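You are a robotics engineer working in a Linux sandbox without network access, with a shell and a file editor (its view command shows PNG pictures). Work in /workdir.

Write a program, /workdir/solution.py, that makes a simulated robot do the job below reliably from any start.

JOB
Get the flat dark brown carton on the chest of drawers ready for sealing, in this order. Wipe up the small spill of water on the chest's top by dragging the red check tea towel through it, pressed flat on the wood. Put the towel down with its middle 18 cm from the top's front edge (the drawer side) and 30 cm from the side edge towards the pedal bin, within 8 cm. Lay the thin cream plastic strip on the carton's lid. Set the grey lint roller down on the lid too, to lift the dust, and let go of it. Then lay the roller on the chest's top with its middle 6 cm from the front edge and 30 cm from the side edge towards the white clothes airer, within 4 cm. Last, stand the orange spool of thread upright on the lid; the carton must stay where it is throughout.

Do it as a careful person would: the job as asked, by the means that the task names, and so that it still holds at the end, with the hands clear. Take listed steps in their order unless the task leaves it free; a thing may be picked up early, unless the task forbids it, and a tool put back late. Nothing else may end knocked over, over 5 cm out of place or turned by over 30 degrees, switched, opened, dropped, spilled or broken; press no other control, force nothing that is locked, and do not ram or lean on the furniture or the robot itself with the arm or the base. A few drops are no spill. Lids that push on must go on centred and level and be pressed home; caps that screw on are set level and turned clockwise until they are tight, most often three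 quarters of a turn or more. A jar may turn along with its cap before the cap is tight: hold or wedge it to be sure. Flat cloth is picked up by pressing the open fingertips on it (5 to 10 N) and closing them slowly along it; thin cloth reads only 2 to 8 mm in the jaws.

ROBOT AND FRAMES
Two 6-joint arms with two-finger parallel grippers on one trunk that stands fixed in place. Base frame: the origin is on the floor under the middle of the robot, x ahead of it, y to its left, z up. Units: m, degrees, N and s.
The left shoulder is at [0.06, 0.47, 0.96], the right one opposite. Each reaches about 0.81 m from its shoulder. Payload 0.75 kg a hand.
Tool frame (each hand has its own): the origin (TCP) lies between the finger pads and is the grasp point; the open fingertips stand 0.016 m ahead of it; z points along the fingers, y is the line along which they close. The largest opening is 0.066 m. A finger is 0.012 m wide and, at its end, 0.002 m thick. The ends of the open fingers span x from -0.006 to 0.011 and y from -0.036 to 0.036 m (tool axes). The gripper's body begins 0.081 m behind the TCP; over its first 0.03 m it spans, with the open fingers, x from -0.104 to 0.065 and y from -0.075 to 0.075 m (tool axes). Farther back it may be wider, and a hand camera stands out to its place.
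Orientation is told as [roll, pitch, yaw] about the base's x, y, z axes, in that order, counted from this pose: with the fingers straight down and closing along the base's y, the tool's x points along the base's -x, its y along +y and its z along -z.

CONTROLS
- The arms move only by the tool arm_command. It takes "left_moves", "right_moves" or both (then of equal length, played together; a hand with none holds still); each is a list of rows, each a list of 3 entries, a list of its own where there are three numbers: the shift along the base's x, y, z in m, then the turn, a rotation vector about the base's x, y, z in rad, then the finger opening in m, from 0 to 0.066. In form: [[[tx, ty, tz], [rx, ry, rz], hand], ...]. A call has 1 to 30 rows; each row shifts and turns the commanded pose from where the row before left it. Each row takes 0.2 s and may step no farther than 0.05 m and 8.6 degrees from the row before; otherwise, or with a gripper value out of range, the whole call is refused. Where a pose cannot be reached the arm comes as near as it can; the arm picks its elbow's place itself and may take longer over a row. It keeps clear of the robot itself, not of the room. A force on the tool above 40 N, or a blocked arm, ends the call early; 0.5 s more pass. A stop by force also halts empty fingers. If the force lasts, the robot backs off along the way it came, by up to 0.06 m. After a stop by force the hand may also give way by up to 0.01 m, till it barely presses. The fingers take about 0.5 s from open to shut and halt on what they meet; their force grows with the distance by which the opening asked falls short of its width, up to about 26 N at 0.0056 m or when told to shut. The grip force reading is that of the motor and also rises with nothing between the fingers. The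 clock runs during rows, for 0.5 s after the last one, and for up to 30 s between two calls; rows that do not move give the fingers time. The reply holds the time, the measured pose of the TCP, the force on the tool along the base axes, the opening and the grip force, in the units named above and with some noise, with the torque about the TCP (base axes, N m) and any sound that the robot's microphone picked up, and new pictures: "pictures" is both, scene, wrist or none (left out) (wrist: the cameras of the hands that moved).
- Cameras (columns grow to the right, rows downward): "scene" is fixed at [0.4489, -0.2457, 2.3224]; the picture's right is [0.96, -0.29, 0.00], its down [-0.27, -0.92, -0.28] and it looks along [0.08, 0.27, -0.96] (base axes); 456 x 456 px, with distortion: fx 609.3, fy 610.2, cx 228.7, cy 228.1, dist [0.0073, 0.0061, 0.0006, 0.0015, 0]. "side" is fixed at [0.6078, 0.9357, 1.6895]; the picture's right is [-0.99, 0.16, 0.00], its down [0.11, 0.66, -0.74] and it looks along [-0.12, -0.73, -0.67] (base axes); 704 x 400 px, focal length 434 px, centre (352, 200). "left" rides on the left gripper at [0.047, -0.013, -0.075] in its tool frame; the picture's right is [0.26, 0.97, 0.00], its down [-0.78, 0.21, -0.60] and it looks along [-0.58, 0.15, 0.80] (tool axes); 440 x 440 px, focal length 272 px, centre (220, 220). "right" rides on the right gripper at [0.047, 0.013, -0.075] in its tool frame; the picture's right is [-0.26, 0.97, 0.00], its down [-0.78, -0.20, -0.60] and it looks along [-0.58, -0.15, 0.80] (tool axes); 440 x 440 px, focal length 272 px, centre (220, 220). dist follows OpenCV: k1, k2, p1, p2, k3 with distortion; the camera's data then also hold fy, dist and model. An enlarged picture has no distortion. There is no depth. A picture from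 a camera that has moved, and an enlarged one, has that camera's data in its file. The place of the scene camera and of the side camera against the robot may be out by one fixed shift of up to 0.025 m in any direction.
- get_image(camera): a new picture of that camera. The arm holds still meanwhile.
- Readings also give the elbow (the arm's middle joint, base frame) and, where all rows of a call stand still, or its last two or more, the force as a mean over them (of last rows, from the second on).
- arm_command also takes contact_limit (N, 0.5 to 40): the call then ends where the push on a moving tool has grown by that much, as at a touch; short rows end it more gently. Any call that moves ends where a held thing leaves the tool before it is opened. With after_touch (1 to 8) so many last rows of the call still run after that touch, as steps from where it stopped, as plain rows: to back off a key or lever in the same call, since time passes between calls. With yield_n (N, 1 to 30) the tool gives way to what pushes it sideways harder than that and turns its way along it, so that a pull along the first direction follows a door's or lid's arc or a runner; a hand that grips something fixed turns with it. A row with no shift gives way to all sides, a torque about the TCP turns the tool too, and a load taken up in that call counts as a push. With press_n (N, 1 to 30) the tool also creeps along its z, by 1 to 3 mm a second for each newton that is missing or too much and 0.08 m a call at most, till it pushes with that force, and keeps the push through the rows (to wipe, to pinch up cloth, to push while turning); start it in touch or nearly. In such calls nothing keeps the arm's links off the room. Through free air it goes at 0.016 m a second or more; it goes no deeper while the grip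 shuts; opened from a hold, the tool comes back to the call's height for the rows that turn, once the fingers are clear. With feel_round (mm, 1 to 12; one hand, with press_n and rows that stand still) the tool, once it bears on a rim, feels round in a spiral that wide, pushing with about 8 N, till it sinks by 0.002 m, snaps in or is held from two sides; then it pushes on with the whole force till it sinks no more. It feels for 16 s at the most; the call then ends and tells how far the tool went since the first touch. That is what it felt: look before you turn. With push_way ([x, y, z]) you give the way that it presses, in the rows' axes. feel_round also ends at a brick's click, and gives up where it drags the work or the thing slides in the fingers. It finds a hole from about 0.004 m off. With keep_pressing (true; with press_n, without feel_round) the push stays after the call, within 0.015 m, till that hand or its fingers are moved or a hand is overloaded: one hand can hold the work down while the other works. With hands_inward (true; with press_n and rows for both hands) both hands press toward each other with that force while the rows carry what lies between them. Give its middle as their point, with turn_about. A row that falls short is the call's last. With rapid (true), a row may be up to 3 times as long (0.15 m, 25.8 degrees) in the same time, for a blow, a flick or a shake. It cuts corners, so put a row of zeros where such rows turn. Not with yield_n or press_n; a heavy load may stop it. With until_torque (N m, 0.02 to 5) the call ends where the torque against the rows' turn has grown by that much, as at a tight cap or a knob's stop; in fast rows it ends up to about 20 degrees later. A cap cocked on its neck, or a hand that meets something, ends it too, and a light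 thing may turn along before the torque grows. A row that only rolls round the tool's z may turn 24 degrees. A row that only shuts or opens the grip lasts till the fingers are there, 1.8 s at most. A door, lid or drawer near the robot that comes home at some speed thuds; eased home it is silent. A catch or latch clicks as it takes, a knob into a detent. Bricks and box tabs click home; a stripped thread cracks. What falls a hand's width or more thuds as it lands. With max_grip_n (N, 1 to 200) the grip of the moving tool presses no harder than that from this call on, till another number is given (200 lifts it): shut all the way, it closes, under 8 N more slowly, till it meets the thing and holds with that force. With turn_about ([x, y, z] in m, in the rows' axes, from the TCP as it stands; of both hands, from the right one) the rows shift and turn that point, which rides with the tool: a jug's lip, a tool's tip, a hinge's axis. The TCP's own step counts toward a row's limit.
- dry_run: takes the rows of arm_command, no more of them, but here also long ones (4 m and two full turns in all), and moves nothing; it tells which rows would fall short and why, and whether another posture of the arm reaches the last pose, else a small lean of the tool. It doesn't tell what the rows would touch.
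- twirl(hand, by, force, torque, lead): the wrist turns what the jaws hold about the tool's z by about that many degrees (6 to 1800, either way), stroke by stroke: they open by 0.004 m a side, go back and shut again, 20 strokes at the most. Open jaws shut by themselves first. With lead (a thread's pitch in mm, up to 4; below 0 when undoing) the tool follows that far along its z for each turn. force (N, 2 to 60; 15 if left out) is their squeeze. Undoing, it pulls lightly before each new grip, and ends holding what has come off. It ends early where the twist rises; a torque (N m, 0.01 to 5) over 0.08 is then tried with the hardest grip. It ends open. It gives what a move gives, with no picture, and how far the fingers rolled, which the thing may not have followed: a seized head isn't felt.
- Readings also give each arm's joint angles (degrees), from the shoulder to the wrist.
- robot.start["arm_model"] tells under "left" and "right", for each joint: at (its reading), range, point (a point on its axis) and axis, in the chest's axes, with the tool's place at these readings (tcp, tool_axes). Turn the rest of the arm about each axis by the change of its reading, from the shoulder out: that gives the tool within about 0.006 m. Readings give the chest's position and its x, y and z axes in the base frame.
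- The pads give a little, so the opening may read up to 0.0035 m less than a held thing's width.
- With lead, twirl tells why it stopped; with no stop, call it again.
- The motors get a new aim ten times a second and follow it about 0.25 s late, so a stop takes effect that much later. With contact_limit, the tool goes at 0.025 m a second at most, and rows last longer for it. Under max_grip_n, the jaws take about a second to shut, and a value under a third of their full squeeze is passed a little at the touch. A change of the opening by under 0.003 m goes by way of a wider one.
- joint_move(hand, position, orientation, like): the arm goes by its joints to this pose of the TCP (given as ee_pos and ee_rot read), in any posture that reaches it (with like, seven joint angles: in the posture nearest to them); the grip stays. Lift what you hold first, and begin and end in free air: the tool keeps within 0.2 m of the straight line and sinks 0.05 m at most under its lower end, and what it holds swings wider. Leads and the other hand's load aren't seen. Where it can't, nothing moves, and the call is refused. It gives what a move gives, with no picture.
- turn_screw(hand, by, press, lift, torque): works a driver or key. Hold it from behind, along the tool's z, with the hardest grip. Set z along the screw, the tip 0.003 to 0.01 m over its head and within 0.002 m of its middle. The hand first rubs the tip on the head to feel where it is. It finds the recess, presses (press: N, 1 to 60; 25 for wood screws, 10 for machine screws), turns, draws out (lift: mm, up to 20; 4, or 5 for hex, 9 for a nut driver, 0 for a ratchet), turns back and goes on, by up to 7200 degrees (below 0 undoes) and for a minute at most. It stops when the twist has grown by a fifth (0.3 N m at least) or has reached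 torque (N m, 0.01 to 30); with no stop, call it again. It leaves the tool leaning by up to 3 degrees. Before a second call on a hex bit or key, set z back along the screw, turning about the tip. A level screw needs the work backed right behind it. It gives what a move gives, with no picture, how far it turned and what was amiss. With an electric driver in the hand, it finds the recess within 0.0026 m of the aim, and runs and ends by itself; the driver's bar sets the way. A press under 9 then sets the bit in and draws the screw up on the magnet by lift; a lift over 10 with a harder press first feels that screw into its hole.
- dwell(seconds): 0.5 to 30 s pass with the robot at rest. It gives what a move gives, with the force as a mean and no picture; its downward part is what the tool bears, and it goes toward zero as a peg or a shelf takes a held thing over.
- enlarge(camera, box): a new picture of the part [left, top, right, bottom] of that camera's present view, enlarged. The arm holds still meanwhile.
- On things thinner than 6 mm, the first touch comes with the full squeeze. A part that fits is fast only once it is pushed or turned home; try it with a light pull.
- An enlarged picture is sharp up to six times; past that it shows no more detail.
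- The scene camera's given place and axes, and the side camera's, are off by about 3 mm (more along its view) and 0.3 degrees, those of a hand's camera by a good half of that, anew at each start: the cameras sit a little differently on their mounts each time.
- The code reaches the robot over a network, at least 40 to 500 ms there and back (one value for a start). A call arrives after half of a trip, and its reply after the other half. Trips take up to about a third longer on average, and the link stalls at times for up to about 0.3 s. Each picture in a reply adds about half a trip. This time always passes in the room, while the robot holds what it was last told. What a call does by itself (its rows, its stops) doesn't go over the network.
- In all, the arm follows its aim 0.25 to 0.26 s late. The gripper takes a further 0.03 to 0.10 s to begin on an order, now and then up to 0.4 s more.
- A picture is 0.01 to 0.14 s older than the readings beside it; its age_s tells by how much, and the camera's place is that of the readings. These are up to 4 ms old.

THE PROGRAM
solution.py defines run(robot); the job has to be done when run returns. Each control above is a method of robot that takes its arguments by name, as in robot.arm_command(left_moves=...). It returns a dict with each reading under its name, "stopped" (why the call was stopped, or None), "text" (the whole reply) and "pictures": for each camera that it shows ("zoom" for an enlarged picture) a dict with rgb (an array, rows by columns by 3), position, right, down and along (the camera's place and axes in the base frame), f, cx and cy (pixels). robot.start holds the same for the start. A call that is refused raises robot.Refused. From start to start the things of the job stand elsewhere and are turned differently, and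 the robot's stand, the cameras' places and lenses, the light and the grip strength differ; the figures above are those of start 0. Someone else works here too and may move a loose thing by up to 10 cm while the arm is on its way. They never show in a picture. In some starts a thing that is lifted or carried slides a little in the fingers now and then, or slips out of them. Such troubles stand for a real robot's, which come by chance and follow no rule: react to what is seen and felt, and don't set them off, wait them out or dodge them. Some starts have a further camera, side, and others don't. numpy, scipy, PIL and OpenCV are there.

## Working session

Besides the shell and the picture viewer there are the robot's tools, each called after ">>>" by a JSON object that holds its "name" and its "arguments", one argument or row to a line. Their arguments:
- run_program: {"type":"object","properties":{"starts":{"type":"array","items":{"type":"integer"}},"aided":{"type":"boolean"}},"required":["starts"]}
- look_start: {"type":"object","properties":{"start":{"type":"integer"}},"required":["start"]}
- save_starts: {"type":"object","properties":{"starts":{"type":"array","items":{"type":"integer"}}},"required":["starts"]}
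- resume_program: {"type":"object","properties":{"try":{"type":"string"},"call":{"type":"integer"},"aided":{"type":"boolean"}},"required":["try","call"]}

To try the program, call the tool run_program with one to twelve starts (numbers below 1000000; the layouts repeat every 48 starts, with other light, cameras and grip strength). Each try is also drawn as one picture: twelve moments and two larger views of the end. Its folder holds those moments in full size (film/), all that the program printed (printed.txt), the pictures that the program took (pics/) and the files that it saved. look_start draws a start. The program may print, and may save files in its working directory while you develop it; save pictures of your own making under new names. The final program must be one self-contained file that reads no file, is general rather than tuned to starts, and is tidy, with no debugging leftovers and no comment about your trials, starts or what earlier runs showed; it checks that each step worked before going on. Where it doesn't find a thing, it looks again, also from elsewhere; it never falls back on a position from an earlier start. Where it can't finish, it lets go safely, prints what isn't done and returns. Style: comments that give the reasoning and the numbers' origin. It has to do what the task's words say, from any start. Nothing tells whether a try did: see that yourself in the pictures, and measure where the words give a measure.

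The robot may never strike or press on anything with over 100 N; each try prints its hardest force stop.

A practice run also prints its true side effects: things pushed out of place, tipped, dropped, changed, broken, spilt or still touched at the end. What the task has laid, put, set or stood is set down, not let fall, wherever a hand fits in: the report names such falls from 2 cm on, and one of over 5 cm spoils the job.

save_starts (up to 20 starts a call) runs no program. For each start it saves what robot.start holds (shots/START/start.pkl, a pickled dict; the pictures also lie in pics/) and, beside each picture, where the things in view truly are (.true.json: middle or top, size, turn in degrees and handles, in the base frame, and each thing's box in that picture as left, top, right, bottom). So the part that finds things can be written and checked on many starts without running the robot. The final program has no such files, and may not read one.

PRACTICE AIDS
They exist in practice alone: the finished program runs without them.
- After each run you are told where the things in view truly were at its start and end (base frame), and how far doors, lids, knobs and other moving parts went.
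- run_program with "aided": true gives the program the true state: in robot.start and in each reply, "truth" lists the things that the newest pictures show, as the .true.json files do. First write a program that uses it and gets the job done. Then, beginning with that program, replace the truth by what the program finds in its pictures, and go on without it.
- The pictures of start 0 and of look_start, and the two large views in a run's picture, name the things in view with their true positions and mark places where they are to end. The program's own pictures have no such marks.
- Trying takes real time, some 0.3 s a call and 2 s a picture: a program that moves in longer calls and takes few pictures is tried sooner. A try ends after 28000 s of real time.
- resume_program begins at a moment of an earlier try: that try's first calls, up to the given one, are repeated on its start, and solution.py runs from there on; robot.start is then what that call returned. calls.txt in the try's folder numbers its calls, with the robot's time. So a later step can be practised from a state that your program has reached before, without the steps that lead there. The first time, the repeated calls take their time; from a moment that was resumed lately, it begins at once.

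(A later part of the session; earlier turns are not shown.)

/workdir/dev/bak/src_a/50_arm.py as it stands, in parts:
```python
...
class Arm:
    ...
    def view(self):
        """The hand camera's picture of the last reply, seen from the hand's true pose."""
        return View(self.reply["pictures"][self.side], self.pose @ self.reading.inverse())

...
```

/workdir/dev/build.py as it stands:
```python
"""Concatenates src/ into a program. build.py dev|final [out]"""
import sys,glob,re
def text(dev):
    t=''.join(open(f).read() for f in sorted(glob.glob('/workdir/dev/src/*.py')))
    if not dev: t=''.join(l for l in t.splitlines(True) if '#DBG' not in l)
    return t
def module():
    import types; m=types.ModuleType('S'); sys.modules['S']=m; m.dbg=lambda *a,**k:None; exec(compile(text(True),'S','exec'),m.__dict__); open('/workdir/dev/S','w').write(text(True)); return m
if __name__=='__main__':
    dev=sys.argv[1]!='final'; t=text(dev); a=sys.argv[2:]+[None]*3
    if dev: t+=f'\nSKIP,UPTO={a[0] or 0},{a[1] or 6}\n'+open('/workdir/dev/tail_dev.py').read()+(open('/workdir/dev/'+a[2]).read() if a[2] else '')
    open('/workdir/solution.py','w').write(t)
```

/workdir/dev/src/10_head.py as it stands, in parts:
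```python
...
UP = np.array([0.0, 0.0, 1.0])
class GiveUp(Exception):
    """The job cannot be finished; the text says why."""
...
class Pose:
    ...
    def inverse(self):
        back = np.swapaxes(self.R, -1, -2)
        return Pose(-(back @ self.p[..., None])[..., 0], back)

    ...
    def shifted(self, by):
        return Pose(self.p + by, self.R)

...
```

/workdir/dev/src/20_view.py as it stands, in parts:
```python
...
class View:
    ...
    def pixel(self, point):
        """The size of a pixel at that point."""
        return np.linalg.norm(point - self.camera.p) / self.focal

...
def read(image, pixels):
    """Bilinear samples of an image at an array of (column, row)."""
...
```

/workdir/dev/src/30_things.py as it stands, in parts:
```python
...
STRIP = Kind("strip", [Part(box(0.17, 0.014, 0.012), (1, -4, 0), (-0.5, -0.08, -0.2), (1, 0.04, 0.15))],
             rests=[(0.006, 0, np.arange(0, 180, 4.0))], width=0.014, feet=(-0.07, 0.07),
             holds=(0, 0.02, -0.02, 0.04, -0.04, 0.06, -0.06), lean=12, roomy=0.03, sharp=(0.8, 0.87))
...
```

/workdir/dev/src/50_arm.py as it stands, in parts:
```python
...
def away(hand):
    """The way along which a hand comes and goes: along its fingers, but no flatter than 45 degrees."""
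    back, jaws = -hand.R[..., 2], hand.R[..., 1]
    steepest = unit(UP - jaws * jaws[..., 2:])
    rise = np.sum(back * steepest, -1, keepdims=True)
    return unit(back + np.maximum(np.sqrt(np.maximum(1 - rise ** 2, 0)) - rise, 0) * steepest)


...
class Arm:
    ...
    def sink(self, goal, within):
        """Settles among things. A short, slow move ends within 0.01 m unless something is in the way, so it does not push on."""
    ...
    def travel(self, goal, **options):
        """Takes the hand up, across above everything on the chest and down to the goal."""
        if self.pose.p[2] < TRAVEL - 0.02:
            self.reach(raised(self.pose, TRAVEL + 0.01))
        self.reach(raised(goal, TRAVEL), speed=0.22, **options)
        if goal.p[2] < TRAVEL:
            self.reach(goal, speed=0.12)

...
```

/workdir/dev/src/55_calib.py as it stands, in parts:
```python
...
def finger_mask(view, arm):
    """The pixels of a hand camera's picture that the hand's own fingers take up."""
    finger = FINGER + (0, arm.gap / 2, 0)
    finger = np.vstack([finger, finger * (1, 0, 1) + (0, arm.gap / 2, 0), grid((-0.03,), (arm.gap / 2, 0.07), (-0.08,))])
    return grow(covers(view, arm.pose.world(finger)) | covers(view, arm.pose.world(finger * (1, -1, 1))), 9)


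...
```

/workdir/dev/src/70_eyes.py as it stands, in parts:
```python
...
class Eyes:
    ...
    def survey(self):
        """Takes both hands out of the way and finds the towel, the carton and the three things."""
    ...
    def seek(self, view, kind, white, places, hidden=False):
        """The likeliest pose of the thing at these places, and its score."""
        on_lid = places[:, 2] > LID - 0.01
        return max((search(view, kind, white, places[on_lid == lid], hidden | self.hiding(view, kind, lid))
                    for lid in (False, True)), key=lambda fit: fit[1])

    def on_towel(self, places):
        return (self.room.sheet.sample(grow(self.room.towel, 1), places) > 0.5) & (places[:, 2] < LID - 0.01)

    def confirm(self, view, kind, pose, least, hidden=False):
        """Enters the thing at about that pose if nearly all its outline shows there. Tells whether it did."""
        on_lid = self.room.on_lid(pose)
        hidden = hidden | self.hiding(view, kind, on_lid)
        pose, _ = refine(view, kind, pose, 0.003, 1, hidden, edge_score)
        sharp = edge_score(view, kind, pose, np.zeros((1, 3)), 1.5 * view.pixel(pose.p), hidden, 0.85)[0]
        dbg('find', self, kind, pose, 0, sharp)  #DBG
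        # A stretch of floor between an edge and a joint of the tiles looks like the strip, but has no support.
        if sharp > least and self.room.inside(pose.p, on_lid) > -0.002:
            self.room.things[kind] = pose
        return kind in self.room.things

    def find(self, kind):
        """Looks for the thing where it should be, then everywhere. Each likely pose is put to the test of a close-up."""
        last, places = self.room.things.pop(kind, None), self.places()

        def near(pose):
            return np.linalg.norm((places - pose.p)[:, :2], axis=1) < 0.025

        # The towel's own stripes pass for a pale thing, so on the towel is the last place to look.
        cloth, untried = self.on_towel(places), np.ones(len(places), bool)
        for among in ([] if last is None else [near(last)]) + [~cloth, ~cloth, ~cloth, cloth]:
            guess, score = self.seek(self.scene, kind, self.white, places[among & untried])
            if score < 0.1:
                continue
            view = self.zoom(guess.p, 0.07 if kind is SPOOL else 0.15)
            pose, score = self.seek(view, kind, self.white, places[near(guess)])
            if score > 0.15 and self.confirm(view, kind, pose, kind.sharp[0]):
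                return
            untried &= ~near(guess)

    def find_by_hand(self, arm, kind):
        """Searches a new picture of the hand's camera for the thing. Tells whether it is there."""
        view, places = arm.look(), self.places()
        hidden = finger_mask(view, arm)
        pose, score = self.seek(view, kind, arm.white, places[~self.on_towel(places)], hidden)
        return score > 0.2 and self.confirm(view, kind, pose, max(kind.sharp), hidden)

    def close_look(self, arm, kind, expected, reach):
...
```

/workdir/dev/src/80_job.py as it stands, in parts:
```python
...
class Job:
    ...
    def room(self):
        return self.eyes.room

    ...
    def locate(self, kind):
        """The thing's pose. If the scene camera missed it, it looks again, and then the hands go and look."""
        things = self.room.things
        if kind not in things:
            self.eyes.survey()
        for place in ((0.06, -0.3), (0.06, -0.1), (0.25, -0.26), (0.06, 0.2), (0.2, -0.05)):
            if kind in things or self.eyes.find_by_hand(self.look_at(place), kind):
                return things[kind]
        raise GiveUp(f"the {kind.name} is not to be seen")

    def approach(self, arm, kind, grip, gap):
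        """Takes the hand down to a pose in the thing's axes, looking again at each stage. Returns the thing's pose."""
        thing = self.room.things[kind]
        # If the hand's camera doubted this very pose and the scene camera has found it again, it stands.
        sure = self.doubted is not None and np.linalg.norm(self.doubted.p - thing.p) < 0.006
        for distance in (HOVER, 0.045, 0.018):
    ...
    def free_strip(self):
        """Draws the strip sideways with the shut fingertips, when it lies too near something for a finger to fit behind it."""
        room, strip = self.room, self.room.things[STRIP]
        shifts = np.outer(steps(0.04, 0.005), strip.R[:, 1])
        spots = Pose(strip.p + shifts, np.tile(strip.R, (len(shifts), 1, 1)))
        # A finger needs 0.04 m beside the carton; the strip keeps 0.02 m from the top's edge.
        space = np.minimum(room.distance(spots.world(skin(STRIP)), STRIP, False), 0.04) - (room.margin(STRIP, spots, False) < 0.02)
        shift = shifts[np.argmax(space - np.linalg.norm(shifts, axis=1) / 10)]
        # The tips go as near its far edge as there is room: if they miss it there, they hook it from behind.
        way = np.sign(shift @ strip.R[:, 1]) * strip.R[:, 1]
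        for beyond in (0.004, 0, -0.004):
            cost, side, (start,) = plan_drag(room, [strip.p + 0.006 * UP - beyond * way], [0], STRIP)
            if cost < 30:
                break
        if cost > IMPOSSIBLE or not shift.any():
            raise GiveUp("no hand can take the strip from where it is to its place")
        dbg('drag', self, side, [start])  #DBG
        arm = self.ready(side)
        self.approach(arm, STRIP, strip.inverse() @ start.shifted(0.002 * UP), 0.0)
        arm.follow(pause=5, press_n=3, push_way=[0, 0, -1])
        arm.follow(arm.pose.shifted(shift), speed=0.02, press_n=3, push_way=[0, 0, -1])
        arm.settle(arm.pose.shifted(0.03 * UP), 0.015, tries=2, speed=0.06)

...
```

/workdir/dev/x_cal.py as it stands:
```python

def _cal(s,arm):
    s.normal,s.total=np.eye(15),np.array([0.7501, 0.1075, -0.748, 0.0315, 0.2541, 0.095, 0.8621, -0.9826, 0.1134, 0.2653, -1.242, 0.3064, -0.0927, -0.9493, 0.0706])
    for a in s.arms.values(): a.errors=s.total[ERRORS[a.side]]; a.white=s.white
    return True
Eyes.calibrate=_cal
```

View /workdir/v/t.png

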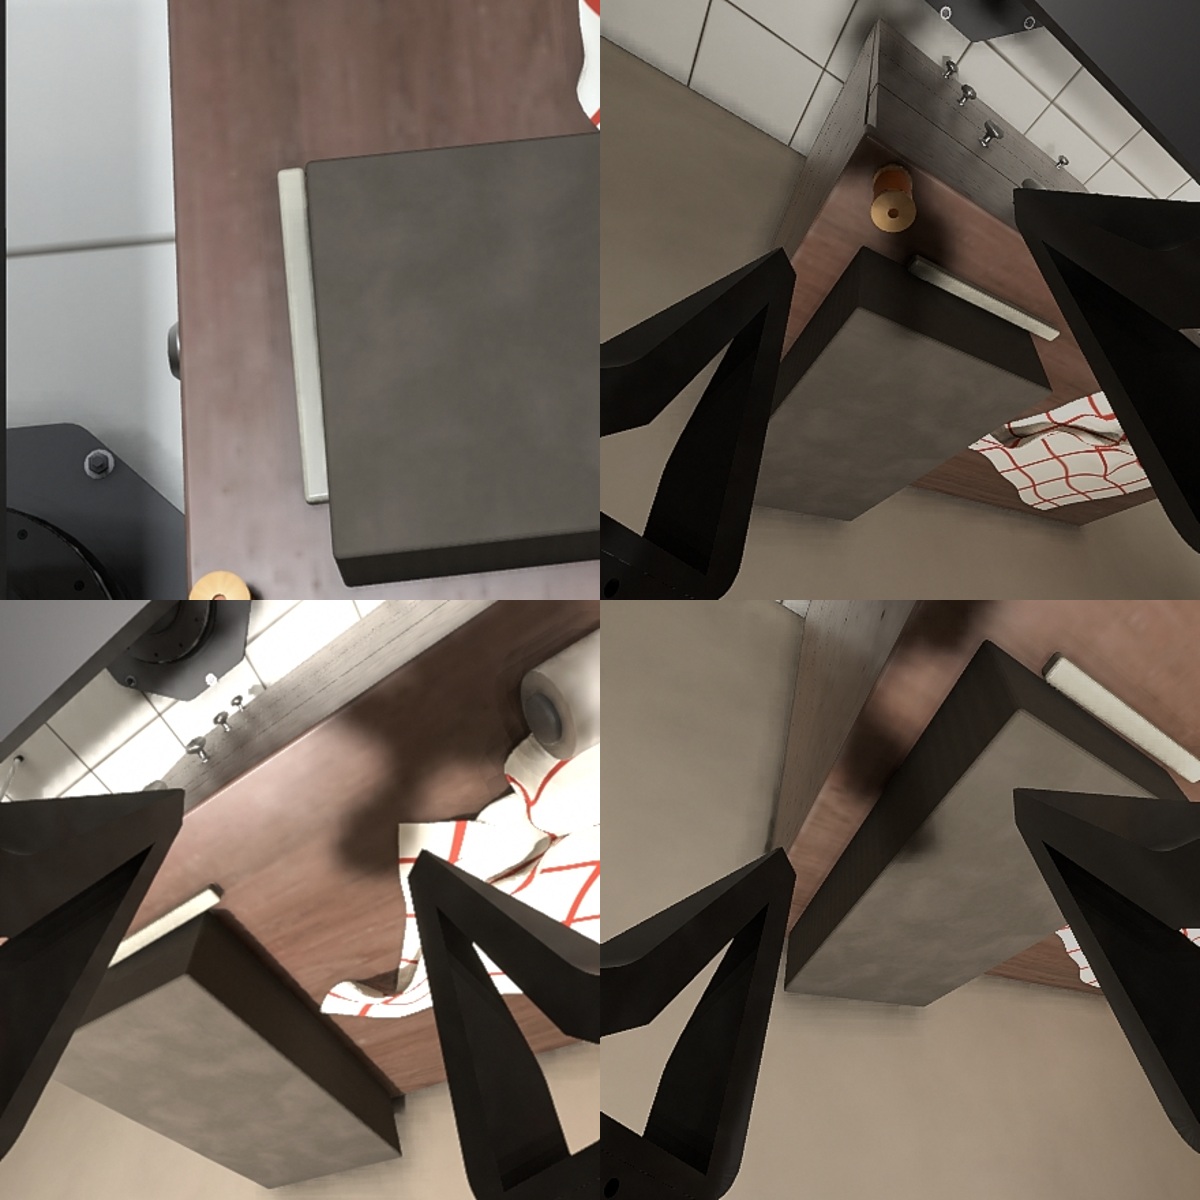

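```bash
cd /workdir/dev; python - <<'E'
p='src/70_eyes.py'; t=open(p).read()
t=t.replace('''    def confirm(self, view, kind, pose, least, hidden=False):
        """Enters the thing at about that pose if nearly all its outline shows there. Tells whether it did."""''','''    def confirm(self, view, kind, pose, least, hidden=False, share=0.85):
        """Enters the thing at about that pose if that share of its outline shows there. Tells whether it did."""''')
t=t.replace("1.5 * view.pixel(pose.p), hidden, 0.85)[0]","1.5 * view.pixel(pose.p), hidden, share)[0]")
t=t.replace("    def find(self, kind):\n","    def find(self, kind, share=0.85):\n")
t=t.replace("self.confirm(view, kind, pose, kind.sharp[0]):","self.confirm(view, kind, pose, kind.sharp[0], share=share):")
t=t.replace('''        hidden = finger_mask(view, arm)
        pose, score = self.seek(view, kind, arm.white, places[~self.on_towel(places)], hidden)
        return score > 0.2 and self.confirm(view, kind, pose, max(kind.sharp), hidden)
''','''        hidden, places = finger_mask(view, arm), places[~self.on_towel(places)]
        for _ in range(3):
            pose, score = self.seek(view, kind, arm.white, places, hidden)
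            if score < 0.1 or self.confirm(view, kind, pose, max(kind.sharp), hidden):
                break
            places = places[np.linalg.norm((places - pose.p)[:, :2], axis=1) > 0.04]
        return kind in self.room.things
''')
open(p,'w').write(t)
p='src/80_job.py'; t=open(p).read()
t=t.replace('''                return things[kind]
        raise GiveUp(f"the {kind.name} is not to be seen")
''','''                return things[kind]
        # Right against the carton or another thing, only half of its outline shows.
        self.eyes.survey()
        self.eyes.find(kind, share=0.5)
        if kind not in things:
            raise GiveUp(f"the {kind.name} is not to be seen")
        return things[kind]
''')
open(p,'w').write(t)
E
python build.py dev 2 3 x_cal.py
```

```text
(no output)
```

>>> {"name": "resume_program", "arguments": {
  "try": "019_start20",
  "call": 105,
  "aided": true
}}

```text
start 20: the program ran to its end; ended at 256 s after 26 calls; force stops 0; side effects: none; picture: runs/022_start20/film.png
truly, at the start (base frame, m): red check tea towel middle [0.582, 0.352, 0.951]; chest of drawers top top [0.523, 0.25, 0.95], turned -90.0 degrees; plastic strip middle [0.325, 0.01, 0.956], turned 90.0 degrees; brown carton middle [0.55, -0.01, 0.987], turned 180.0 degrees; lint roller middle [0.357, 0.446, 0.976], turned -89.0 degrees; thread spool middle [0.318, -0.117, 0.971], turned -119.0 degrees; top chest drawer middle [0.456, 0.25, 0.81], slid to 0.0 (shut 0.0, open 0.343)
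truly, at the end (base frame, m): red check tea towel middle [0.516, 0.359, 0.955]; chest of drawers top top [0.523, 0.25, 0.95], turned -90.0 degrees; plastic strip middle [0.362, 0.016, 0.956], turned 92.0 degrees; brown carton middle [0.552, -0.013, 0.987], turned -179.0 degrees; lint roller middle [0.357, 0.446, 0.976], turned -90.0 degrees; thread spool middle [0.318, -0.117, 0.971], turned -119.0 degrees
truly, parts that move: top chest drawer slides from 0 (shut) to 343 (open) mm: 0 at the start, 0 to 0 on the way, 0 at the end
Stopped: no hand can take the strip from where it is to its place. Not done: lay the strip on the lid.
```

```bash
cd /workdir/dev; cat ../runs/022_start20/log.txt | cut -c1-170 | tail -n +24
```

```text
 24 224.2     mv r 5 [-27 -402 178] e[-6 -9 1] 1.1d F [-10, -13, -10] g 0.0659 r0.519    
 25 224.2   find strip 0.00/0.99 err[3 0 0] -0deg tilt0
 26 256.1     mv r 5 [-194 -435 199] e[7 8 -1] 1.0d F [2, 13, 10] g 0.0659 r0.487    
 26 256.1 end real187 cpu79
```

```bash
cd /workdir/dev; sed -i 's/for beyond in (0.004, 0, -0.004):/for beyond in (0.004, 0, -0.004, -0.008):/' src/80_job.py; python build.py dev 2 3 x_cal.py
```

```text
(no output)
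```

>>> {"name": "resume_program", "arguments": {
  "try": "019_start20",
  "call": 105,
  "aided": true
}}

```text
start 20: the program ran to its end; ended at 732 s after 236 calls; force stops 0; side effects: none; picture: runs/023_start20/film.png
truly, at the start (base frame, m): red check tea towel middle [0.582, 0.352, 0.951]; chest of drawers top top [0.523, 0.25, 0.95], turned -90.0 degrees; plastic strip middle [0.325, 0.01, 0.956], turned 90.0 degrees; brown carton middle [0.55, -0.01, 0.987], turned 180.0 degrees; lint roller middle [0.357, 0.446, 0.976], turned -89.0 degrees; thread spool middle [0.318, -0.117, 0.971], turned -119.0 degrees; top chest drawer middle [0.456, 0.25, 0.81], slid to 0.0 (shut 0.0, open 0.343)
truly, at the end (base frame, m): red check tea towel middle [0.516, 0.359, 0.955]; chest of drawers top top [0.523, 0.25, 0.95], turned -90.0 degrees; plastic strip middle [0.329, 0.008, 0.956], turned 90.0 degrees; brown carton middle [0.557, -0.012, 0.987], turned -180.0 degrees; lint roller middle [0.357, 0.446, 0.976], turned -90.0 degrees; thread spool middle [0.318, -0.117, 0.971], turned -119.0 degrees
truly, parts that move: top chest drawer slides from 0 (shut) to 343 (open) mm: 0 at the start, 0 to 0 on the way, 0 at the end; second chest drawer slides from 0 (shut) to 343 (open) mm: 0 at the start, 0 to 0 on the way, 0 at the end
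Looking again: the strip is not where it was.
Stopped: 7 attempts to lay the strip on the lid did not work. Not done: lay the strip on the lid.
```

```bash
cd /workdir/dev; cat ../runs/023_start20/log.txt | cut -c1-170 | tail -n +24
```

```text
 24 223.6     mv r 5 [-27 -402 178] e[-6 -10 1] 0.9d F [-10, -13, -10] g 0.0659 r0.519    
 25 223.6   find strip 0.00/0.64 err[99 206 0] 70deg tilt0
 25 223.6   find strip 0.00/0.99 err[3 0 0] -0deg tilt0
 25 223.6 drag right [48 -234]y0t55r0.52
 26 256.5     mv r 10 [-97 -230 175] e[4 5 -2] 1.1d F [1, -26, -10] g 0.0659 r0.568    
 27 258.3     mv r 5 [-18 -233 78] e[-2 1 -13] 1.5d F [3, 23, 1] g 0.0659 r0.530    
 28 258.3   hover strip 90 0.66  moved [0 0 0] err[3 0 0] -0deg tilt0
 28 258.3 HITCH the strip is not where it was
 29 260.8     mv r 6 [-123 -232 202] e[3 -2 15] 1.6d F [3, -27, -13] g 0.0659 r0.581    
 30 264.3     mv r 14 [-201 -438 203] e[0 6 3] 1.4d F [1, 14, 9] g 0.0659 r0.489    
 32 264.3   find roller 0.00/0.95 err[-0 -0 -1] 0deg tilt0
 33 264.3   find spool 0.00/0.81 err[-2 2 0] tilt0
 34 264.3   find strip 0.00/0.61 err[-2 1 0] -1deg tilt0
 35 264.3   find strip 0.00/0.62 err[-2 2 0] -0deg tilt0
 36 264.3   find strip 0.00/0.61 err[-2 2 0] -0deg tilt0
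 37 264.3   find strip 0.00/0.48 err[-0 -24 0] -1deg tilt0
 38 264.3   find strip 0.00/0.51 err[72 502 0] -19deg tilt0
 38 264.3 survey towel [230 131] true [216 109 5]y t carton err[-2 0 0] -1deg tilt0 [252 -263 37]y-179.0 t0 | strip [62 -234 6]y92.0 t0 | roller [57 196 26]y-90.0 t0 | sp
 38 264.3 again lay the strip on the lid
 40 264.3   find roller 0.00/0.95 err[0 -0 -1] 0deg tilt0
 41 264.3   find spool 0.00/0.83 err[-2 2 0] tilt0
 42 264.3   find strip 0.00/0.61 err[-2 1 0] -0deg tilt0
 43 264.3   find strip 0.00/0.62 err[-2 2 0] -0deg tilt0
 44 264.3   find strip 0.00/0.61 err[-2 2 0] -0deg tilt0
 45 264.3   find strip 0.00/0.52 err[70 497 0] -19deg tilt0
 45 264.3 survey towel [230 131] true [216 109 5]y t carton err[-2 0 0] -1deg tilt0 [252 -263 37]y-179.0 t0 | strip [62 -234 6]y92.0 t0 | roller [57 196 26]y-90.0 t0 | sp
 46 286.2     mv r 5 [-25 -401 177] e[-4 -8 0] 0.8d F [-9, -12, -10] g 0.0659 r0.522    
 47 286.2   find strip 0.00/0.61 err[99 205 0] 74deg tilt0
 47 286.2   find strip 0.00/0.99 err[3 0 0] -0deg tilt0
 47 286.2 drag right [49 -234]y0t55r0.52
 48 319.2     mv r 10 [-96 -232 173] e[4 2 -4] 1.0d F [0, -24, -10] g 0.0659 r0.564    
 49 320.9     mv r 5 [-17 -233 90] e[-2 1 -2] 0.3d F [1, 12, 5] g 0.0659 r0.531    
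 50 320.9   hover strip 90 0.96  moved [11 -4 4] err[15 -4 4] -2deg tilt0
 51 323.1     mv r 3 [8 -238 87] e[1 -2 2] 0.4d F [-4, -20, -4] g 0.0001 r0.532    
 52 324.4     mv r 3 [27 -235 68] e[-1 2 5] 1.0d F [1, 5, 6] g 0.0001 r0.531    
 53 325.3     mv r 1 [29 -236 64] e[1 0 1] 0.3d F [0, 6, 6] g 0.0001 r0.529    
 54 325.3   hover strip 45 0.97  moved [-1 -1 1] err[14 -4 5] -3deg tilt0
 55 327.1     mv r 3 [46 -239 44] e[-1 -2 -1] 0.3d F [0, 4, 6] g 0.0001 r0.528    
 56 327.1   hover strip 18 0.98  moved [0 1 2] err[14 -4 7] -3deg tilt0
 57 328.7     mv r 2 [58 -238 37] e[-1 -1 2] 0.6d F [-8, -20, 3] g 0.0001 r0.529    
 57 328.7   at off(tool) [-1 -1 -2] [62 -234 6]y92.0 t0
 58 330.4     mv r 5 [59 -235 37]  F [-3, 2, 11] g 0.0001 r0.529 3   
 59 332.9     mv r 9 [31 -237 25] e[7 -2 -12] 1.4d F [7, 15, 6] g 0.0001 r0.521 3   
 60 334.2     mv r 3 [28 -239 33] e[-4 -2 -22] 2.4d F [0, -4, -8] g 0.0001 r0.526    
 61 335.3     mv r 2 [28 -235 55] e[-3 2 0] 0.4d F [-1, -3, -8] g 0.0001 r0.531    
 62 337.4     mv r 7 [-100 -229 209] e[3 -1 22] 2.3d F [2, -28, -14] g 0.0001 r0.587    
 63 340.9     mv r 14 [-200 -437 204] e[0 7 4] 1.2d F [2, 14, 9] g 0.0659 r0.490    
 65 340.9   find roller 0.00/0.95 err[-0 0 -1] 0deg tilt0
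 66 340.9   find spool 0.00/0.90 err[-2 2 0] tilt0
 67 340.9   find strip 0.00/0.61 err[-1 1 0] -1deg tilt0
 68 340.9   find strip 0.00/0.61 err[-1 2 0] -0deg tilt0
 69 340.9   find strip 0.00/0.60 err[-1 2 0] -0deg tilt0
 70 340.9   find strip 0.00/0.53 err[-2 13 0] -0deg tilt0
 71 340.9   find strip 0.00/0.52 err[70 496 0] -19deg tilt0
 71 340.9 survey towel [230 131] true [216 109 5]y t carton err[-3 -1 0] 0deg tilt0 [254 -262 37]y-180.0 t0 | strip [62 -234 6]y92.0 t0 | roller [57 196 26]y-90.0 t0 | sp
 71 340.9 again lay the strip on the lid
 73 340.9   find roller 0.00/0.95 err[0 -0 -1] 0deg tilt0
 74 340.9   find spool 0.00/0.83 err[-2 2 0] tilt0
 75 340.9   find strip 0.00/0.61 err[-1 1 0] -0deg tilt0
 76 340.9   find strip 0.00/0.61 err[-1 2 0] -0deg tilt0
 77 340.9   find strip 0.00/0.62 err[-1 1 0] -1deg tilt0
 78 340.9   find strip 0.00/0.49 err[243 498 0] 58deg tilt0
 78 340.9 survey towel [230 131] true [216 109 5]y t carton err[-3 -1 0] 0deg tilt0 [254 -262 37]y-180.0 t0 | strip [62 -234 6]y92.0 t0 | roller [57 196 26]y-90.0 t0 | sp
 79 365.6     mv r 5 [-26 -401 179] e[-6 -9 2] 0.8d F [-9, -13, -11] g 0.0659 r0.523    
 80 365.6   find strip 0.00/0.99 err[3 -0 0] 0deg tilt0
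 80 365.6 drag right [49 -234]y0t55r0.52
 81 398.6     mv r 10 [-96 -235 170] e[4 -0 -7] 1.1d F [1, -23, -10] g 0.0659 r0.560    
 82 400.4     mv r 5 [-17 -233 98] e[-2 1 6] 1.0d F [0, 6, 6] g 0.0659 r0.532    
 83 400.4   hover strip 90 0.97  moved [11 -4 4] err[15 -4 4] -4deg tilt0
 84 402.1     mv r 3 [7 -234 79] e[-1 0 -6] 0.3d F [-5, -24, -4] g 0.0001 r0.539    
 85 403.4     mv r 3 [30 -235 69] e[1 0 5] 0.4d F [1, 6, 7] g 0.0001 r0.538    
 86 404.3     mv r 1 [31 -235 64] e[2 -1 0] 0.5d F [1, 6, 6] g 0.0001 r0.536    
 87 404.3   hover strip 45 0.96  moved [-1 0 1] err[14 -4 5] -4deg tilt0
 88 406.1     mv r 3 [44 -235 46] e[-3 1 0] 0.4d F [0, 6, 5] g 0.0001 r0.533    
 89 406.1   hover strip 18 0.97  moved [-2 1 1] err[12 -3 7] -3deg tilt0
 90 407.7     mv r 2 [59 -237 37] e[1 -0 2] 0.6d F [0, 8, 8] g 0.0001 r0.530    
 90 407.7   at off(tool) [-2 -0 -1] [62 -234 6]y92.0 t0
 91 409.4     mv r 5 [60 -237 37]  F [1, 7, 8] g 0.0001 r0.529 3   
 92 411.9     mv r 9 [31 -238 25] e[6 0 -12] 0.6d F [7, 18, 5] g 0.0001 r0.520 3   
 93 413.2     mv r 3 [25 -240 32] e[-5 -2 -23] 2.6d F [0, -3, -8] g 0.0001 r0.525    
 94 414.3     mv r 2 [28 -237 54] e[-2 1 -1] 0.4d F [-2, -2, -7] g 0.0001 r0.529    
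 95 416.5     mv r 7 [-102 -228 209] e[2 2 22] 2.5d F [2, -29, -14] g 0.0001 r0.588    
 96 420.0     mv r 14 [-200 -438 203] e[0 5 3] 1.3d F [1, 14, 10] g 0.0661 r0.489    
 98 420.0   find roller 0.00/0.95 err[0 -0 -1] 0deg tilt0
 99 420.0   find spool 0.00/0.82 err[-2 2 0] tilt0
100 420.0   find strip 0.00/0.62 err[-1 1 0] -1deg tilt0
101 420.0   find strip 0.00/0.63 err[-1 2 0] -0deg tilt0
102 420.0   find strip 0.00/0.63 err[-1 1 0] -0deg tilt0
103 420.0   find strip 0.00/0.63 err[-1 2 0] -0deg tilt0
104 420.0   find strip 0.00/0.49 err[243 498 0] 58deg tilt0
104 420.0 survey towel [230 131] true [216 109 5]y t carton err[-3 -1 0] 0deg tilt0 [254 -262 37]y-180.0 t0 | strip [62 -234 6]y92.0 t0 | roller [57 196 26]y-90.0 t0 | sp
104 420.0 again lay the strip on the lid
106 420.0   find roller 0.00/0.95 err[-0 -0 -1] 0deg tilt0
107 420.0   find spool 0.00/0.82 err[-2 2 0] tilt0
108 420.0   find strip 0.00/0.62 err[-1 1 0] -1deg tilt0
109 420.0   find strip 0.00/0.62 err[-1 2 0] -0deg tilt0
110 420.0   find strip 0.00/0.52 err[-2 16 0] 0deg tilt0
111 420.0   find strip 0.00/0.50 err[243 498 0] 58deg tilt0
111 420.0 survey towel [229 131] true [216 109 5]y t carton err[-3 -1 0] 0deg tilt0 [254 -262 37]y-180.0 t0 | strip [62 -234 6]y92.0 t0 | roller [57 196 26]y-90.0 t0 | sp
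112 443.1     mv r 5 [-24 -402 177] e[-3 -9 0] 0.9d F [-10, -12, -11] g 0.0661 r0.522    
113 443.1   find strip 0.00/0.64 err[99 206 0] 68deg tilt0
113 443.1   find strip 0.00/0.99 err[3 -0 0] 0deg tilt0
113 443.1 drag right [49 -234]y0t55r0.52
114 476.1     mv r 10 [-95 -232 174] e[5 3 -3] 1.1d F [0, -26, -11] g 0.0661 r0.566    
115 477.8     mv r 5 [-19 -233 86] e[-5 2 -6] 0.6d F [2, 17, 4] g 0.0661 r0.530    
116 477.8   hover strip 90 0.96  moved [12 3 4] err[15 3 4] -4deg tilt0
117 480.0     mv r 3 [8 -230 91] e[0 -3 6] 0.9d F [-2, -7, 0] g 0.0 r0.547    
118 481.3     mv r 3 [29 -227 69] e[0 1 5] 0.8d F [1, 4, 6] g 0.0 r0.545    
119 482.3     mv r 1 [29 -228 64] e[0 0 1] 0.3d F [0, 6, 6] g 0.0 r0.544    
120 482.3   hover strip 45 0.97  moved [0 1 0] err[15 4 4] -3deg tilt0
121 484.1     mv r 3 [48 -228 43] e[-0 0 -1] 0.5d F [1, 6, 6] g 0.0 r0.540    
122 484.1   hover strip 18 0.89 (+0.10@79) moved [0 0 0] err[15 4 4] -3deg tilt0
123 485.7     mv r 2 [60 -229 37] e[-1 0 5] 0.8d F [-1, 7, 8] g 0.0 r0.537    
124 486.6     mv r 1 [61 -228 36] e[0 1 5] 0.9d F [-4, 0, 10] g 0.0 r0.537    
125 487.5     mv r 1 [61 -229 36] e[0 0 5] 0.7d F [-6, -14, 8] g 0.0 r0.537    
125 487.5   at off(tool) [-4 0 -2] [62 -234 6]y92.0 t1
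126 489.2     mv r 5 [61 -230 36]  F [-6, -13, 8] g 0.0 r0.537 3   
127 491.7     mv r 9 [33 -233 25] e[7 -2 -11] 2.0d F [7, 16, 4] g 0.0 r0.531 3   
128 493.0     mv r 3 [29 -234 35] e[-4 -1 -20] 2.3d F [-1, -5, -8] g 0.0 r0.537    
129 494.1     mv r 2 [31 -231 52] e[-2 2 -3] 0.5d F [-1, -3, -8] g 0.0 r0.541    
130 496.2     mv r 7 [-99 -221 211] e[5 -1 24] 2.3d F [1, -26, -13] g 0.0 r0.601    
131 499.8     mv r 14 [-203 -437 202] e[-2 7 2] 1.8d F [1, 13, 9] g 0.0655 r0.489    
133 499.8   find roller 0.00/0.95 err[0 -0 -1] 0deg tilt0
134 499.8   find spool 0.00/0.82 err[-2 2 0] tilt0
135 499.8   find strip 0.00/0.63 err[-1 2 0] -0deg tilt0
136 499.8   find strip 0.00/0.63 err[-1 1 0] -1deg tilt0
137 499.8   find strip 0.00/0.62 err[-1 2 0] -0deg tilt0
138 499.8   find strip 0.00/0.59 err[-0 -0 0] 0deg tilt0
139 499.8   find strip 0.00/0.51 err[71 499 0] -19deg tilt0
139 499.8 survey towel [230 131] true [216 109 5]y t carton err[-4 -1 0] 0deg tilt0 [256 -262 37]y-180.0 t0 | strip [62 -234 6]y92.0 t0 | roller [57 196 26]y-90.0 t0 | sp
139 499.8 again lay the strip on the lid
141 499.8   find roller 0.00/0.95 err[-0 0 -1] 0deg tilt0
142 499.8   find spool 0.00/0.83 err[-2 2 0] tilt0
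143 499.8   find strip 0.00/0.62 err[-1 2 0] -0deg tilt0
144 499.8   find strip 0.00/0.63 err[-1 2 0] -0deg tilt0
145 499.8   find strip 0.00/0.63 err[-1 2 0] -0deg tilt0
146 499.8   find strip 0.00/0.49 err[236 503 0] 56deg tilt0
146 499.8 survey towel [230 131] true [216 109 5]y t carton err[-4 -1 0] 0deg tilt0 [256 -262 37]y-180.0 t0 | strip [62 -234 6]y92.0 t0 | roller [57 196 26]y-90.0 t0 | sp
147 521.0     mv r 5 [-25 -402 178] e[-5 -9 1] 1.2d F [-8, -13, -10] g 0.0655 r0.522    
148 521.0   find strip 0.00/0.63 err[99 206 0] 68deg tilt0
148 521.0   find strip 0.00/0.60 err[70 210 0] 74deg tilt0
148 521.0   find strip 0.00/0.99 err[4 3 0] 0deg tilt0
148 521.0 drag left [50 -231]y0t55r0.48
149 553.0     mv r 5 [-194 -435 199] e[7 8 -1] 1.2d F [2, 13, 9] g 0.0655 r0.486    
150 556.3     mv l 13 [-97 -231 166] e[2 0 -11] 1.1d F [3, 20, -9] g 0.0661 r0.524    
151 558.0     mv l 5 [-17 -233 99] e[-3 -2 8] 0.8d F [0, -4, 7] g 0.0661 r0.496    
152 558.0   hover strip 90 1.00  moved [2 3 0] err[6 6 0] -1deg tilt0
153 559.8     mv l 3 [-1 -227 79] e[0 0 -2] 0.4d F [0, -5, 6] g 0.0 r0.483    
154 561.1     mv l 3 [20 -227 61] e[-0 0 1] 0.3d F [0, -2, 6] g 0.0 r0.480    
155 561.1   hover strip 45 0.99  moved [1 1 0] err[7 7 0] -2deg tilt0
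156 562.8     mv l 3 [40 -227 40] e[0 -0 -0] 0.2d F [0, -5, 6] g 0.0 r0.477    
157 562.8   hover strip 18 1.00  moved [1 2 1] err[8 8 1] -3deg tilt0
158 564.4     mv l 2 [54 -224 30] e[0 1 1] 0.2d F [1, -4, 6] g 0.0 r0.470    
158 564.4   at off(tool) [-1 1 -0] [62 -234 6]y92.0 t0
159 566.1     mv l 5 [55 -224 29]  F [0, -5, 8] g 0.0 r0.469 3   
160 569.0     mv l 11 [28 -224 17] e[13 2 -12] 1.4d F [12, -14, 9] g 0.0 r0.458 3   
161 570.3     mv l 3 [15 -222 17] e[-12 2 -30] 3.6d F [0, 4, -9] g 0.0 r0.461    
162 571.6     mv l 3 [24 -227 46] e[-3 -3 -1] 0.5d F [-1, 0, -8] g 0.0 r0.469    
163 573.7     mv l 7 [-113 -225 192] e[4 -5 5] 1.1d F [2, 1, -9] g 0.0 r0.521    
164 577.0     mv l 13 [-202 -65 217] e[0 -2 17] 2.8d F [1, -15, 10] g 0.0661 r0.496    
166 577.0   find roller 0.00/0.96 err[-0 -0 -1] 0deg tilt0
167 577.0   find spool 0.00/0.82 err[-2 2 0] tilt0
168 577.0   find strip 0.00/0.62 err[-1 2 0] -1deg tilt0
169 577.0   find strip 0.00/0.61 err[-1 1 0] -1deg tilt0
170 577.0   find strip 0.00/0.62 err[-1 1 0] -1deg tilt0
171 577.0   find strip 0.00/0.63 err[-1 1 0] -0deg tilt0
172 577.0   find strip 0.00/0.48 err[243 498 0] 57deg tilt0
172 577.0 survey towel [230 131] true [216 109 5]y t carton err[-4 -1 0] 0deg tilt0 [256 -262 37]y-180.0 t0 | strip [63 -234 6]y92.0 t0 | roller [57 196 26]y-90.0 t0 | sp
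172 577.0 again lay the strip on the lid
174 577.0   find roller 0.00/0.95 err[-0 -0 -1] 0deg tilt0
175 577.0   find spool 0.00/0.91 err[-2 2 0] tilt0
176 577.0   find strip 0.00/0.62 err[-1 2 0] -1deg tilt0
177 577.0   find strip 0.00/0.63 err[-1 1 0] -1deg tilt0
178 577.0   find strip 0.00/0.62 err[-1 2 0] -1deg tilt0
179 577.0   find strip 0.00/0.48 err[242 498 0] 58deg tilt0
179 577.0 survey towel [230 131] true [216 109 5]y t carton err[-4 -1 0] 0deg tilt0 [256 -262 37]y-180.0 t0 | strip [63 -234 6]y92.0 t0 | roller [57 196 26]y-90.0 t0 | sp
180 598.2     mv r 5 [-25 -402 179] e[-4 -10 2] 1.2d F [-10, -13, -11] g 0.0655 r0.522    
181 598.2   find strip 0.00/0.90 err[2 20 0] 0deg tilt0
181 598.2 drag right [51 -220]y40t50r0.46
182 630.6     mv r 7 [-59 -309 167] e[2 6 -10] 1.1d F [4, 15, 5] g 0.0655 r0.434    
183 632.3     mv r 5 [-0 -267 99] e[-3 -7 6] 0.9d F [-6, -13, -3] g 0.0655 r0.433    
184 632.3   hover strip 90 0.96  moved [11 -7 0] err[12 13 0] -1deg tilt0
185 634.5     mv r 3 [21 -258 82] e[1 1 -0] 0.3d F [-5, -10, 0] g 0.0 r0.442    
186 635.8     mv r 3 [36 -246 59] e[-1 -0 -2] 0.1d F [-7, -15, 0] g 0.0 r0.449    
187 635.8   hover strip 45 1.00  moved [0 0 2] err[12 13 2] -1deg tilt0
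188 637.7     mv r 3 [52 -235 44] e[-0 -1 0] 0.3d F [-9, -15, -1] g 0.0 r0.459    
189 637.7   hover strip 18 0.98  moved [0 1 1] err[12 14 3] -1deg tilt0
190 639.5     mv r 2 [61 -225 36] e[-1 0 4] 0.4d F [-8, -13, 2] g 0.0 r0.466    
191 640.4     mv r 1 [63 -224 36] e[1 2 4] 0.8d F [-4, -7, 6] g 0.0 r0.466    
192 641.3     mv r 1 [63 -224 35] e[1 2 4] 0.7d F [-4, -6, 6] g 0.0 r0.467    
192 641.3   at off(tool) [-4 1 -1] [63 -234 6]y92.0 t0
193 643.0     mv r 5 [64 -223 35]  F [-2, -4, 7] g 0.0 r0.466 3   
194 645.7     mv r 10 [36 -227 24] e[12 -3 -11] 1.1d F [14, 15, 8] g 0.0 r0.451 3   
195 647.0     mv r 3 [23 -229 24] e[-13 -2 -30] 3.2d F [0, -3, -10] g 0.0 r0.454    
196 648.4     mv r 3 [34 -224 51] e[-2 3 -3] 0.4d F [0, -1, -8] g 0.0 r0.463    
197 650.5     mv r 7 [-70 -305 197] e[3 4 10] 1.1d F [2, -1, -9] g 0.0 r0.451    
198 653.0     mv r 9 [-200 -441 209] e[1 2 9] 2.0d F [-1, 1, -8] g 0.0659 r0.491    
200 653.0   find roller 0.00/0.94 err[0 -0 -1] 0deg tilt0
201 653.0   find spool 0.00/0.83 err[-2 2 0] tilt0
202 653.0   find strip 0.00/0.62 err[-1 2 0] -1deg tilt0
203 653.0   find strip 0.00/0.61 err[-1 1 0] -1deg tilt0
204 653.0   find strip 0.00/0.62 err[-1 2 0] -1deg tilt0
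205 653.0   find strip 0.00/0.63 err[-1 1 0] -0deg tilt0
206 653.0   find strip 0.00/0.54 err[233 495 0] 56deg tilt0
206 653.0 survey towel [230 131] true [216 109 5]y t carton err[-4 -1 0] 0deg tilt0 [256 -262 37]y-180.0 t0 | strip [63 -234 6]y92.0 t0 | roller [57 196 26]y-90.0 t0 | sp
206 653.0 again lay the strip on the lid
208 653.0   find roller 0.00/0.95 err[-0 -0 -1] 0deg tilt0
209 653.0   find spool 0.00/0.82 err[-2 2 0] tilt0
210 653.0   find strip 0.00/0.62 err[-1 2 0] -0deg tilt0
211 653.0   find strip 0.00/0.60 err[-1 2 0] -1deg tilt0
212 653.0   find strip 0.00/0.63 err[-1 1 0] -1deg tilt0
213 653.0   find strip 0.00/0.53 err[69 496 0] -19deg tilt0
213 653.0 survey towel [230 131] true [216 109 5]y t carton err[-4 -1 0] 0deg tilt0 [256 -262 37]y-180.0 t0 | strip [63 -234 6]y92.0 t0 | roller [57 196 26]y-90.0 t0 | sp
214 671.8     mv r 5 [-26 -400 181] e[-6 -8 4] 1.2d F [-9, -13, -11] g 0.0659 r0.522    
215 671.8   find strip 0.00/0.67 err[105 204 0] 67deg tilt0
215 671.8   find strip 0.00/0.99 err[3 -1 0] 0deg tilt0
215 671.8 drag right [50 -235]y0t55r0.52
216 704.8     mv r 10 [-95 -233 175] e[4 3 -2] 0.9d F [1, -25, -10] g 0.0659 r0.565    
217 706.5     mv r 5 [-15 -234 88] e[-1 1 -4] 0.6d F [0, 14, 4] g 0.0659 r0.530    
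218 706.5   hover strip 90 0.98  moved [13 5 4] err[16 4 4] -2deg tilt0
219 708.6     mv r 3 [10 -232 88] e[0 -4 4] 0.2d F [-5, -17, -2] g 0.0002 r0.539    
220 709.9     mv r 3 [29 -227 67] e[-2 2 3] 0.3d F [-3, -10, 1] g 0.0002 r0.540    
221 709.9   hover strip 45 0.96  moved [0 0 0] err[16 4 4] -2deg tilt0
222 711.6     mv r 3 [49 -228 47] e[-1 1 3] 0.5d F [0, 6, 5] g 0.0002 r0.536    
223 711.6   hover strip 18 0.91 (+0.07@82) moved [0 0 0] err[16 4 4] -2deg tilt0
224 713.2     mv r 2 [62 -228 37] e[-0 1 5] 0.8d F [-2, 6, 9] g 0.0002 r0.536    
225 714.1     mv r 1 [63 -227 37] e[1 2 5] 1.0d F [-1, 2, 11] g 0.0002 r0.536    
226 715.0     mv r 1 [63 -228 34] e[1 1 2] 0.6d F [-2, -3, 10] g 0.0002 r0.536    
226 715.0   at off(tool) [-2 1 -1] [59 -234 6]y92.0 t1
227 716.7     mv r 5 [63 -229 34]  F [-3, -2, 8] g 0.0002 r0.536 3   
228 719.2     mv r 9 [40 -235 34] e[13 -5 0] 1.6d F [9, 20, 10] g 0.0002 r0.530 3   
229 720.5     mv r 3 [31 -235 38] e[-9 -1 -26] 2.8d F [-2, -9, -6] g 0.0002 r0.534    
230 721.8     mv r 3 [38 -231 59] e[-2 3 -5] 1.0d F [-1, -4, -7] g 0.0002 r0.541    
231 724.0     mv r 7 [-87 -223 209] e[2 -1 22] 2.5d F [1, -29, -13] g 0.0002 r0.595    
232 727.5     mv r 14 [-201 -439 204] e[-0 5 4] 1.6d F [2, 14, 9] g 0.0659 r0.489    
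234 727.5   find roller 0.00/0.94 err[-0 0 -1] 0deg tilt0
235 727.5   find spool 0.00/0.78 err[-2 2 0] tilt0
236 727.5   find strip 0.00/0.99 err[-1 2 0] -0deg tilt0
236 727.5 survey towel [230 131] true [216 109 5]y t carton err[2 -1 0] 0deg tilt0 [257 -262 37]y-180.0 t0 | strip [29 -242 6]y90.0 t0 | roller [57 196 26]y-90.0 t0 | spo
236 727.5 again lay the strip on the lid
236 727.5 end real1303 cpu480
```

```bash
cd /workdir/dev; python - <<'E'
p='src/80_job.py'; t=open(p).read()
t=t.replace('''        self.approach(arm, STRIP, strip.inverse() @ start.shifted(0.002 * UP), 0.0)
''','''        # From the side the hand's camera cannot judge the distance, so the hand goes by its calibration alone.
        arm.travel(start.shifted(0.05 * away(start)), opening=0.0)
        for distance in (0.025, 0.004):
            arm.sink(start.shifted(distance * away(start)), 0.003)
''')
open(p,'w').write(t)
E
python build.py dev 2 3 x_cal.py
```

```text
(no output)
```

>>> {"name": "resume_program", "arguments": {
  "try": "019_start20",
  "call": 105,
  "aided": true
}}

```text
start 20: the program ran to its end; ended at 479 s after 109 calls; force stops 0; side effects: none; picture: runs/024_start20/film.png
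truly, at the start (base frame, m): red check tea towel middle [0.582, 0.352, 0.951]; chest of drawers top top [0.523, 0.25, 0.95], turned -90.0 degrees; plastic strip middle [0.325, 0.01, 0.956], turned 90.0 degrees; brown carton middle [0.55, -0.01, 0.987], turned 180.0 degrees; lint roller middle [0.357, 0.446, 0.976], turned -89.0 degrees; thread spool middle [0.318, -0.117, 0.971], turned -119.0 degrees; top chest drawer middle [0.456, 0.25, 0.81], slid to 0.0 (shut 0.0, open 0.343)
truly, at the end (base frame, m): red check tea towel middle [0.516, 0.359, 0.955]; chest of drawers top top [0.523, 0.25, 0.95], turned -90.0 degrees; plastic strip middle [0.365, 0.016, 0.956], turned 91.0 degrees; brown carton middle [0.552, -0.013, 0.987], turned -179.0 degrees; lint roller middle [0.357, 0.446, 0.976], turned -90.0 degrees; thread spool middle [0.318, -0.117, 0.971], turned -119.0 degrees
truly, parts that move: top chest drawer slides from 0 (shut) to 343 (open) mm: 0 at the start, 0 to 0 on the way, 0 at the end; second chest drawer slides from 0 (shut) to 343 (open) mm: 0 at the start, 0 to 0 on the way, 0 at the end
Stopped: no hand can take the strip from where it is to its place. Not done: lay the strip on the lid.
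```

```bash
cd /workdir/dev; cat ../runs/024_start20/log.txt | tail -n +24 | grep -v " find " | sed -e 's/survey towel.*carton/sv carton/' | cut -c1-150 | head -70
```

```text
 24 220.0     mv r 6 [-27 -401 179] e[-6 -8 2] 1.1d F [-9, -13, -11] g 0.0659 r0.520    
 25 220.0 drag right [48 -234]y0t55r0.52
 26 253.0     mv r 10 [-100 -231 173] e[3 4 -4] 1.0d F [1, -25, -10] g 0.0002 r0.566    
 27 255.1     mv r 7 [11 -236 68] e[-2 -2 6] 1.2d F [0, 4, 5] g 0.0002 r0.524    
 28 256.4     mv r 3 [31 -234 43] e[1 0 -1] 0.3d F [1, 5, 5] g 0.0002 r0.521    
 29 257.5     mv r 2 [44 -233 30] e[-1 1 1] 0.5d F [1, 5, 6] g 0.0002 r0.521    
 30 259.2     mv r 5 [45 -233 29]  F [-1, 6, 10] g 0.0002 r0.520 3   
 31 261.7     mv r 9 [27 -238 25] e[17 -4 -4] 1.3d F [13, 19, 9] g 0.0002 r0.513 3   
 32 263.0     mv r 3 [13 -236 28] e[-15 2 -27] 3.1d F [0, -6, -7] g 0.0002 r0.517    
 33 264.3     mv r 3 [24 -237 51] e[-3 1 -4] 0.7d F [-1, -3, -8] g 0.0002 r0.521    
 34 266.4     mv r 7 [-108 -233 206] e[4 2 19] 2.2d F [2, -25, -12] g 0.0002 r0.576    
 35 269.9     mv r 14 [-201 -437 207] e[-1 6 7] 1.5d F [1, 15, 9] g 0.0659 r0.492    
 43 269.9 sv carton err[-2 -1 0] -1deg tilt0 [252 -262 37]y-179.0 t0 | strip [65 -233 6]y91.0 t0 | roller [57 196 26]y-90.0 t0 | spool [18 -367 21]y-1
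 43 269.9 again lay the strip on the lid
 50 269.9 sv carton err[-2 -1 0] -1deg tilt0 [252 -262 37]y-179.0 t0 | strip [65 -233 6]y91.0 t0 | roller [57 196 26]y-90.0 t0 | spool [18 -367 21]y-1
 51 292.4     mv r 5 [-25 -402 177] e[-5 -9 -0] 1.0d F [-9, -13, -10] g 0.0659 r0.521    
 52 292.4 drag left [51 -216]y0t55r0.47
 53 324.3     mv r 5 [-195 -436 200] e[5 8 0] 1.2d F [2, 14, 9] g 0.0659 r0.487    
 54 327.8     mv l 13 [-98 -217 168] e[2 0 -9] 1.3d F [2, 19, -9] g 0.0 r0.514    
 55 329.9     mv l 7 [14 -219 67] e[-2 -2 5] 0.8d F [0, -4, 7] g 0.0 r0.476    
 56 331.2     mv l 3 [33 -216 44] e[-0 1 0] 0.3d F [0, -5, 6] g 0.0 r0.469    
 57 332.3     mv l 2 [48 -215 28] e[0 1 -1] 0.3d F [0, -2, 7] g 0.0 r0.468    
 58 334.0     mv l 5 [50 -217 21]  F [-2, -5, 10] g 0.0 r0.467 3   
 59 336.9     mv l 11 [25 -214 17] e[16 4 -4] 1.4d F [13, -15, 9] g 0.0 r0.458 3   
 60 338.2     mv l 3 [12 -215 19] e[-14 -1 -28] 3.5d F [0, 3, -10] g 0.0 r0.463    
 61 339.5     mv l 3 [22 -217 46] e[-3 -3 -1] 0.4d F [0, 1, -10] g 0.0 r0.469    
 62 341.6     mv l 7 [-116 -225 192] e[3 -6 5] 0.8d F [1, 3, -9] g 0.0 r0.531    
 63 345.1     mv l 14 [-202 -65 214] e[0 -1 14] 3.0d F [1, -14, 11] g 0.0659 r0.493    
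 71 345.1 sv carton err[-2 0 0] -1deg tilt0 [252 -263 37]y-179.0 t0 | strip [65 -233 6]y91.0 t0 | roller [57 196 26]y-90.0 t0 | spool [18 -367 21]y-11
 71 345.1 again lay the strip on the lid
 78 345.1 sv carton err[-2 0 0] -1deg tilt0 [252 -263 37]y-179.0 t0 | strip [65 -233 6]y91.0 t0 | roller [57 196 26]y-90.0 t0 | spool [18 -367 21]y-11
 79 370.1     mv r 5 [-28 -401 177] e[-7 -8 0] 1.0d F [-9, -13, -10] g 0.0659 r0.520    
 80 370.1 drag left [51 -213]y0t55r0.47
 81 402.1     mv r 5 [-192 -435 196] e[9 9 -4] 1.2d F [3, 13, 10] g 0.0659 r0.484    
 82 405.4     mv l 13 [-102 -204 177] e[-3 9 0] 1.3d F [2, 19, -8] g 0.0 r0.506    
 83 407.5     mv l 7 [15 -215 67] e[-1 -2 6] 0.7d F [0, -5, 5] g 0.0 r0.473    
 84 408.8     mv l 3 [33 -212 43] e[-0 0 -1] 0.3d F [-1, -5, 7] g 0.0 r0.467    
 85 409.9     mv l 2 [48 -213 29] e[-0 -0 0] 0.3d F [0, -4, 5] g 0.0 r0.466    
 86 411.6     mv l 5 [49 -213 20]  F [-2, -5, 9] g 0.0 r0.462 3   
 87 414.5     mv l 11 [25 -210 17] e[16 4 -3] 1.8d F [12, -14, 9] g 0.0 r0.455 3   
 88 415.8     mv l 3 [10 -212 19] e[-15 -1 -27] 3.3d F [1, 2, -9] g 0.0 r0.458    
 89 417.1     mv l 3 [22 -212 46] e[-3 -2 -1] 0.6d F [0, 3, -8] g 0.0 r0.463    
 90 419.2     mv l 7 [-117 -219 194] e[2 -6 7] 1.0d F [2, 3, -9] g 0.0 r0.526    
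 91 422.8     mv l 14 [-202 -66 214] e[1 -3 14] 3.0d F [0, -14, 10] g 0.0659 r0.494    
 99 422.8 sv carton err[-2 0 0] -1deg tilt0 [252 -263 37]y-179.0 t0 | strip [65 -234 6]y91.0 t0 | roller [57 196 26]y-90.0 t0 | spool [18 -367 21]y-11
 99 422.8 again lay the strip on the lid
106 422.8 sv carton err[-2 0 0] -1deg tilt0 [252 -263 37]y-179.0 t0 | strip [65 -234 6]y91.0 t0 | roller [57 196 26]y-90.0 t0 | spool [18 -367 21]y-11
107 447.2     mv r 5 [-28 -403 180] e[-7 -10 3] 1.3d F [-8, -12, -10] g 0.0659 r0.521    
109 479.2     mv r 5 [-194 -436 198] e[6 8 -2] 1.1d F [3, 13, 9] g 0.0659 r0.485    
109 479.2 end real750 cpu348
```

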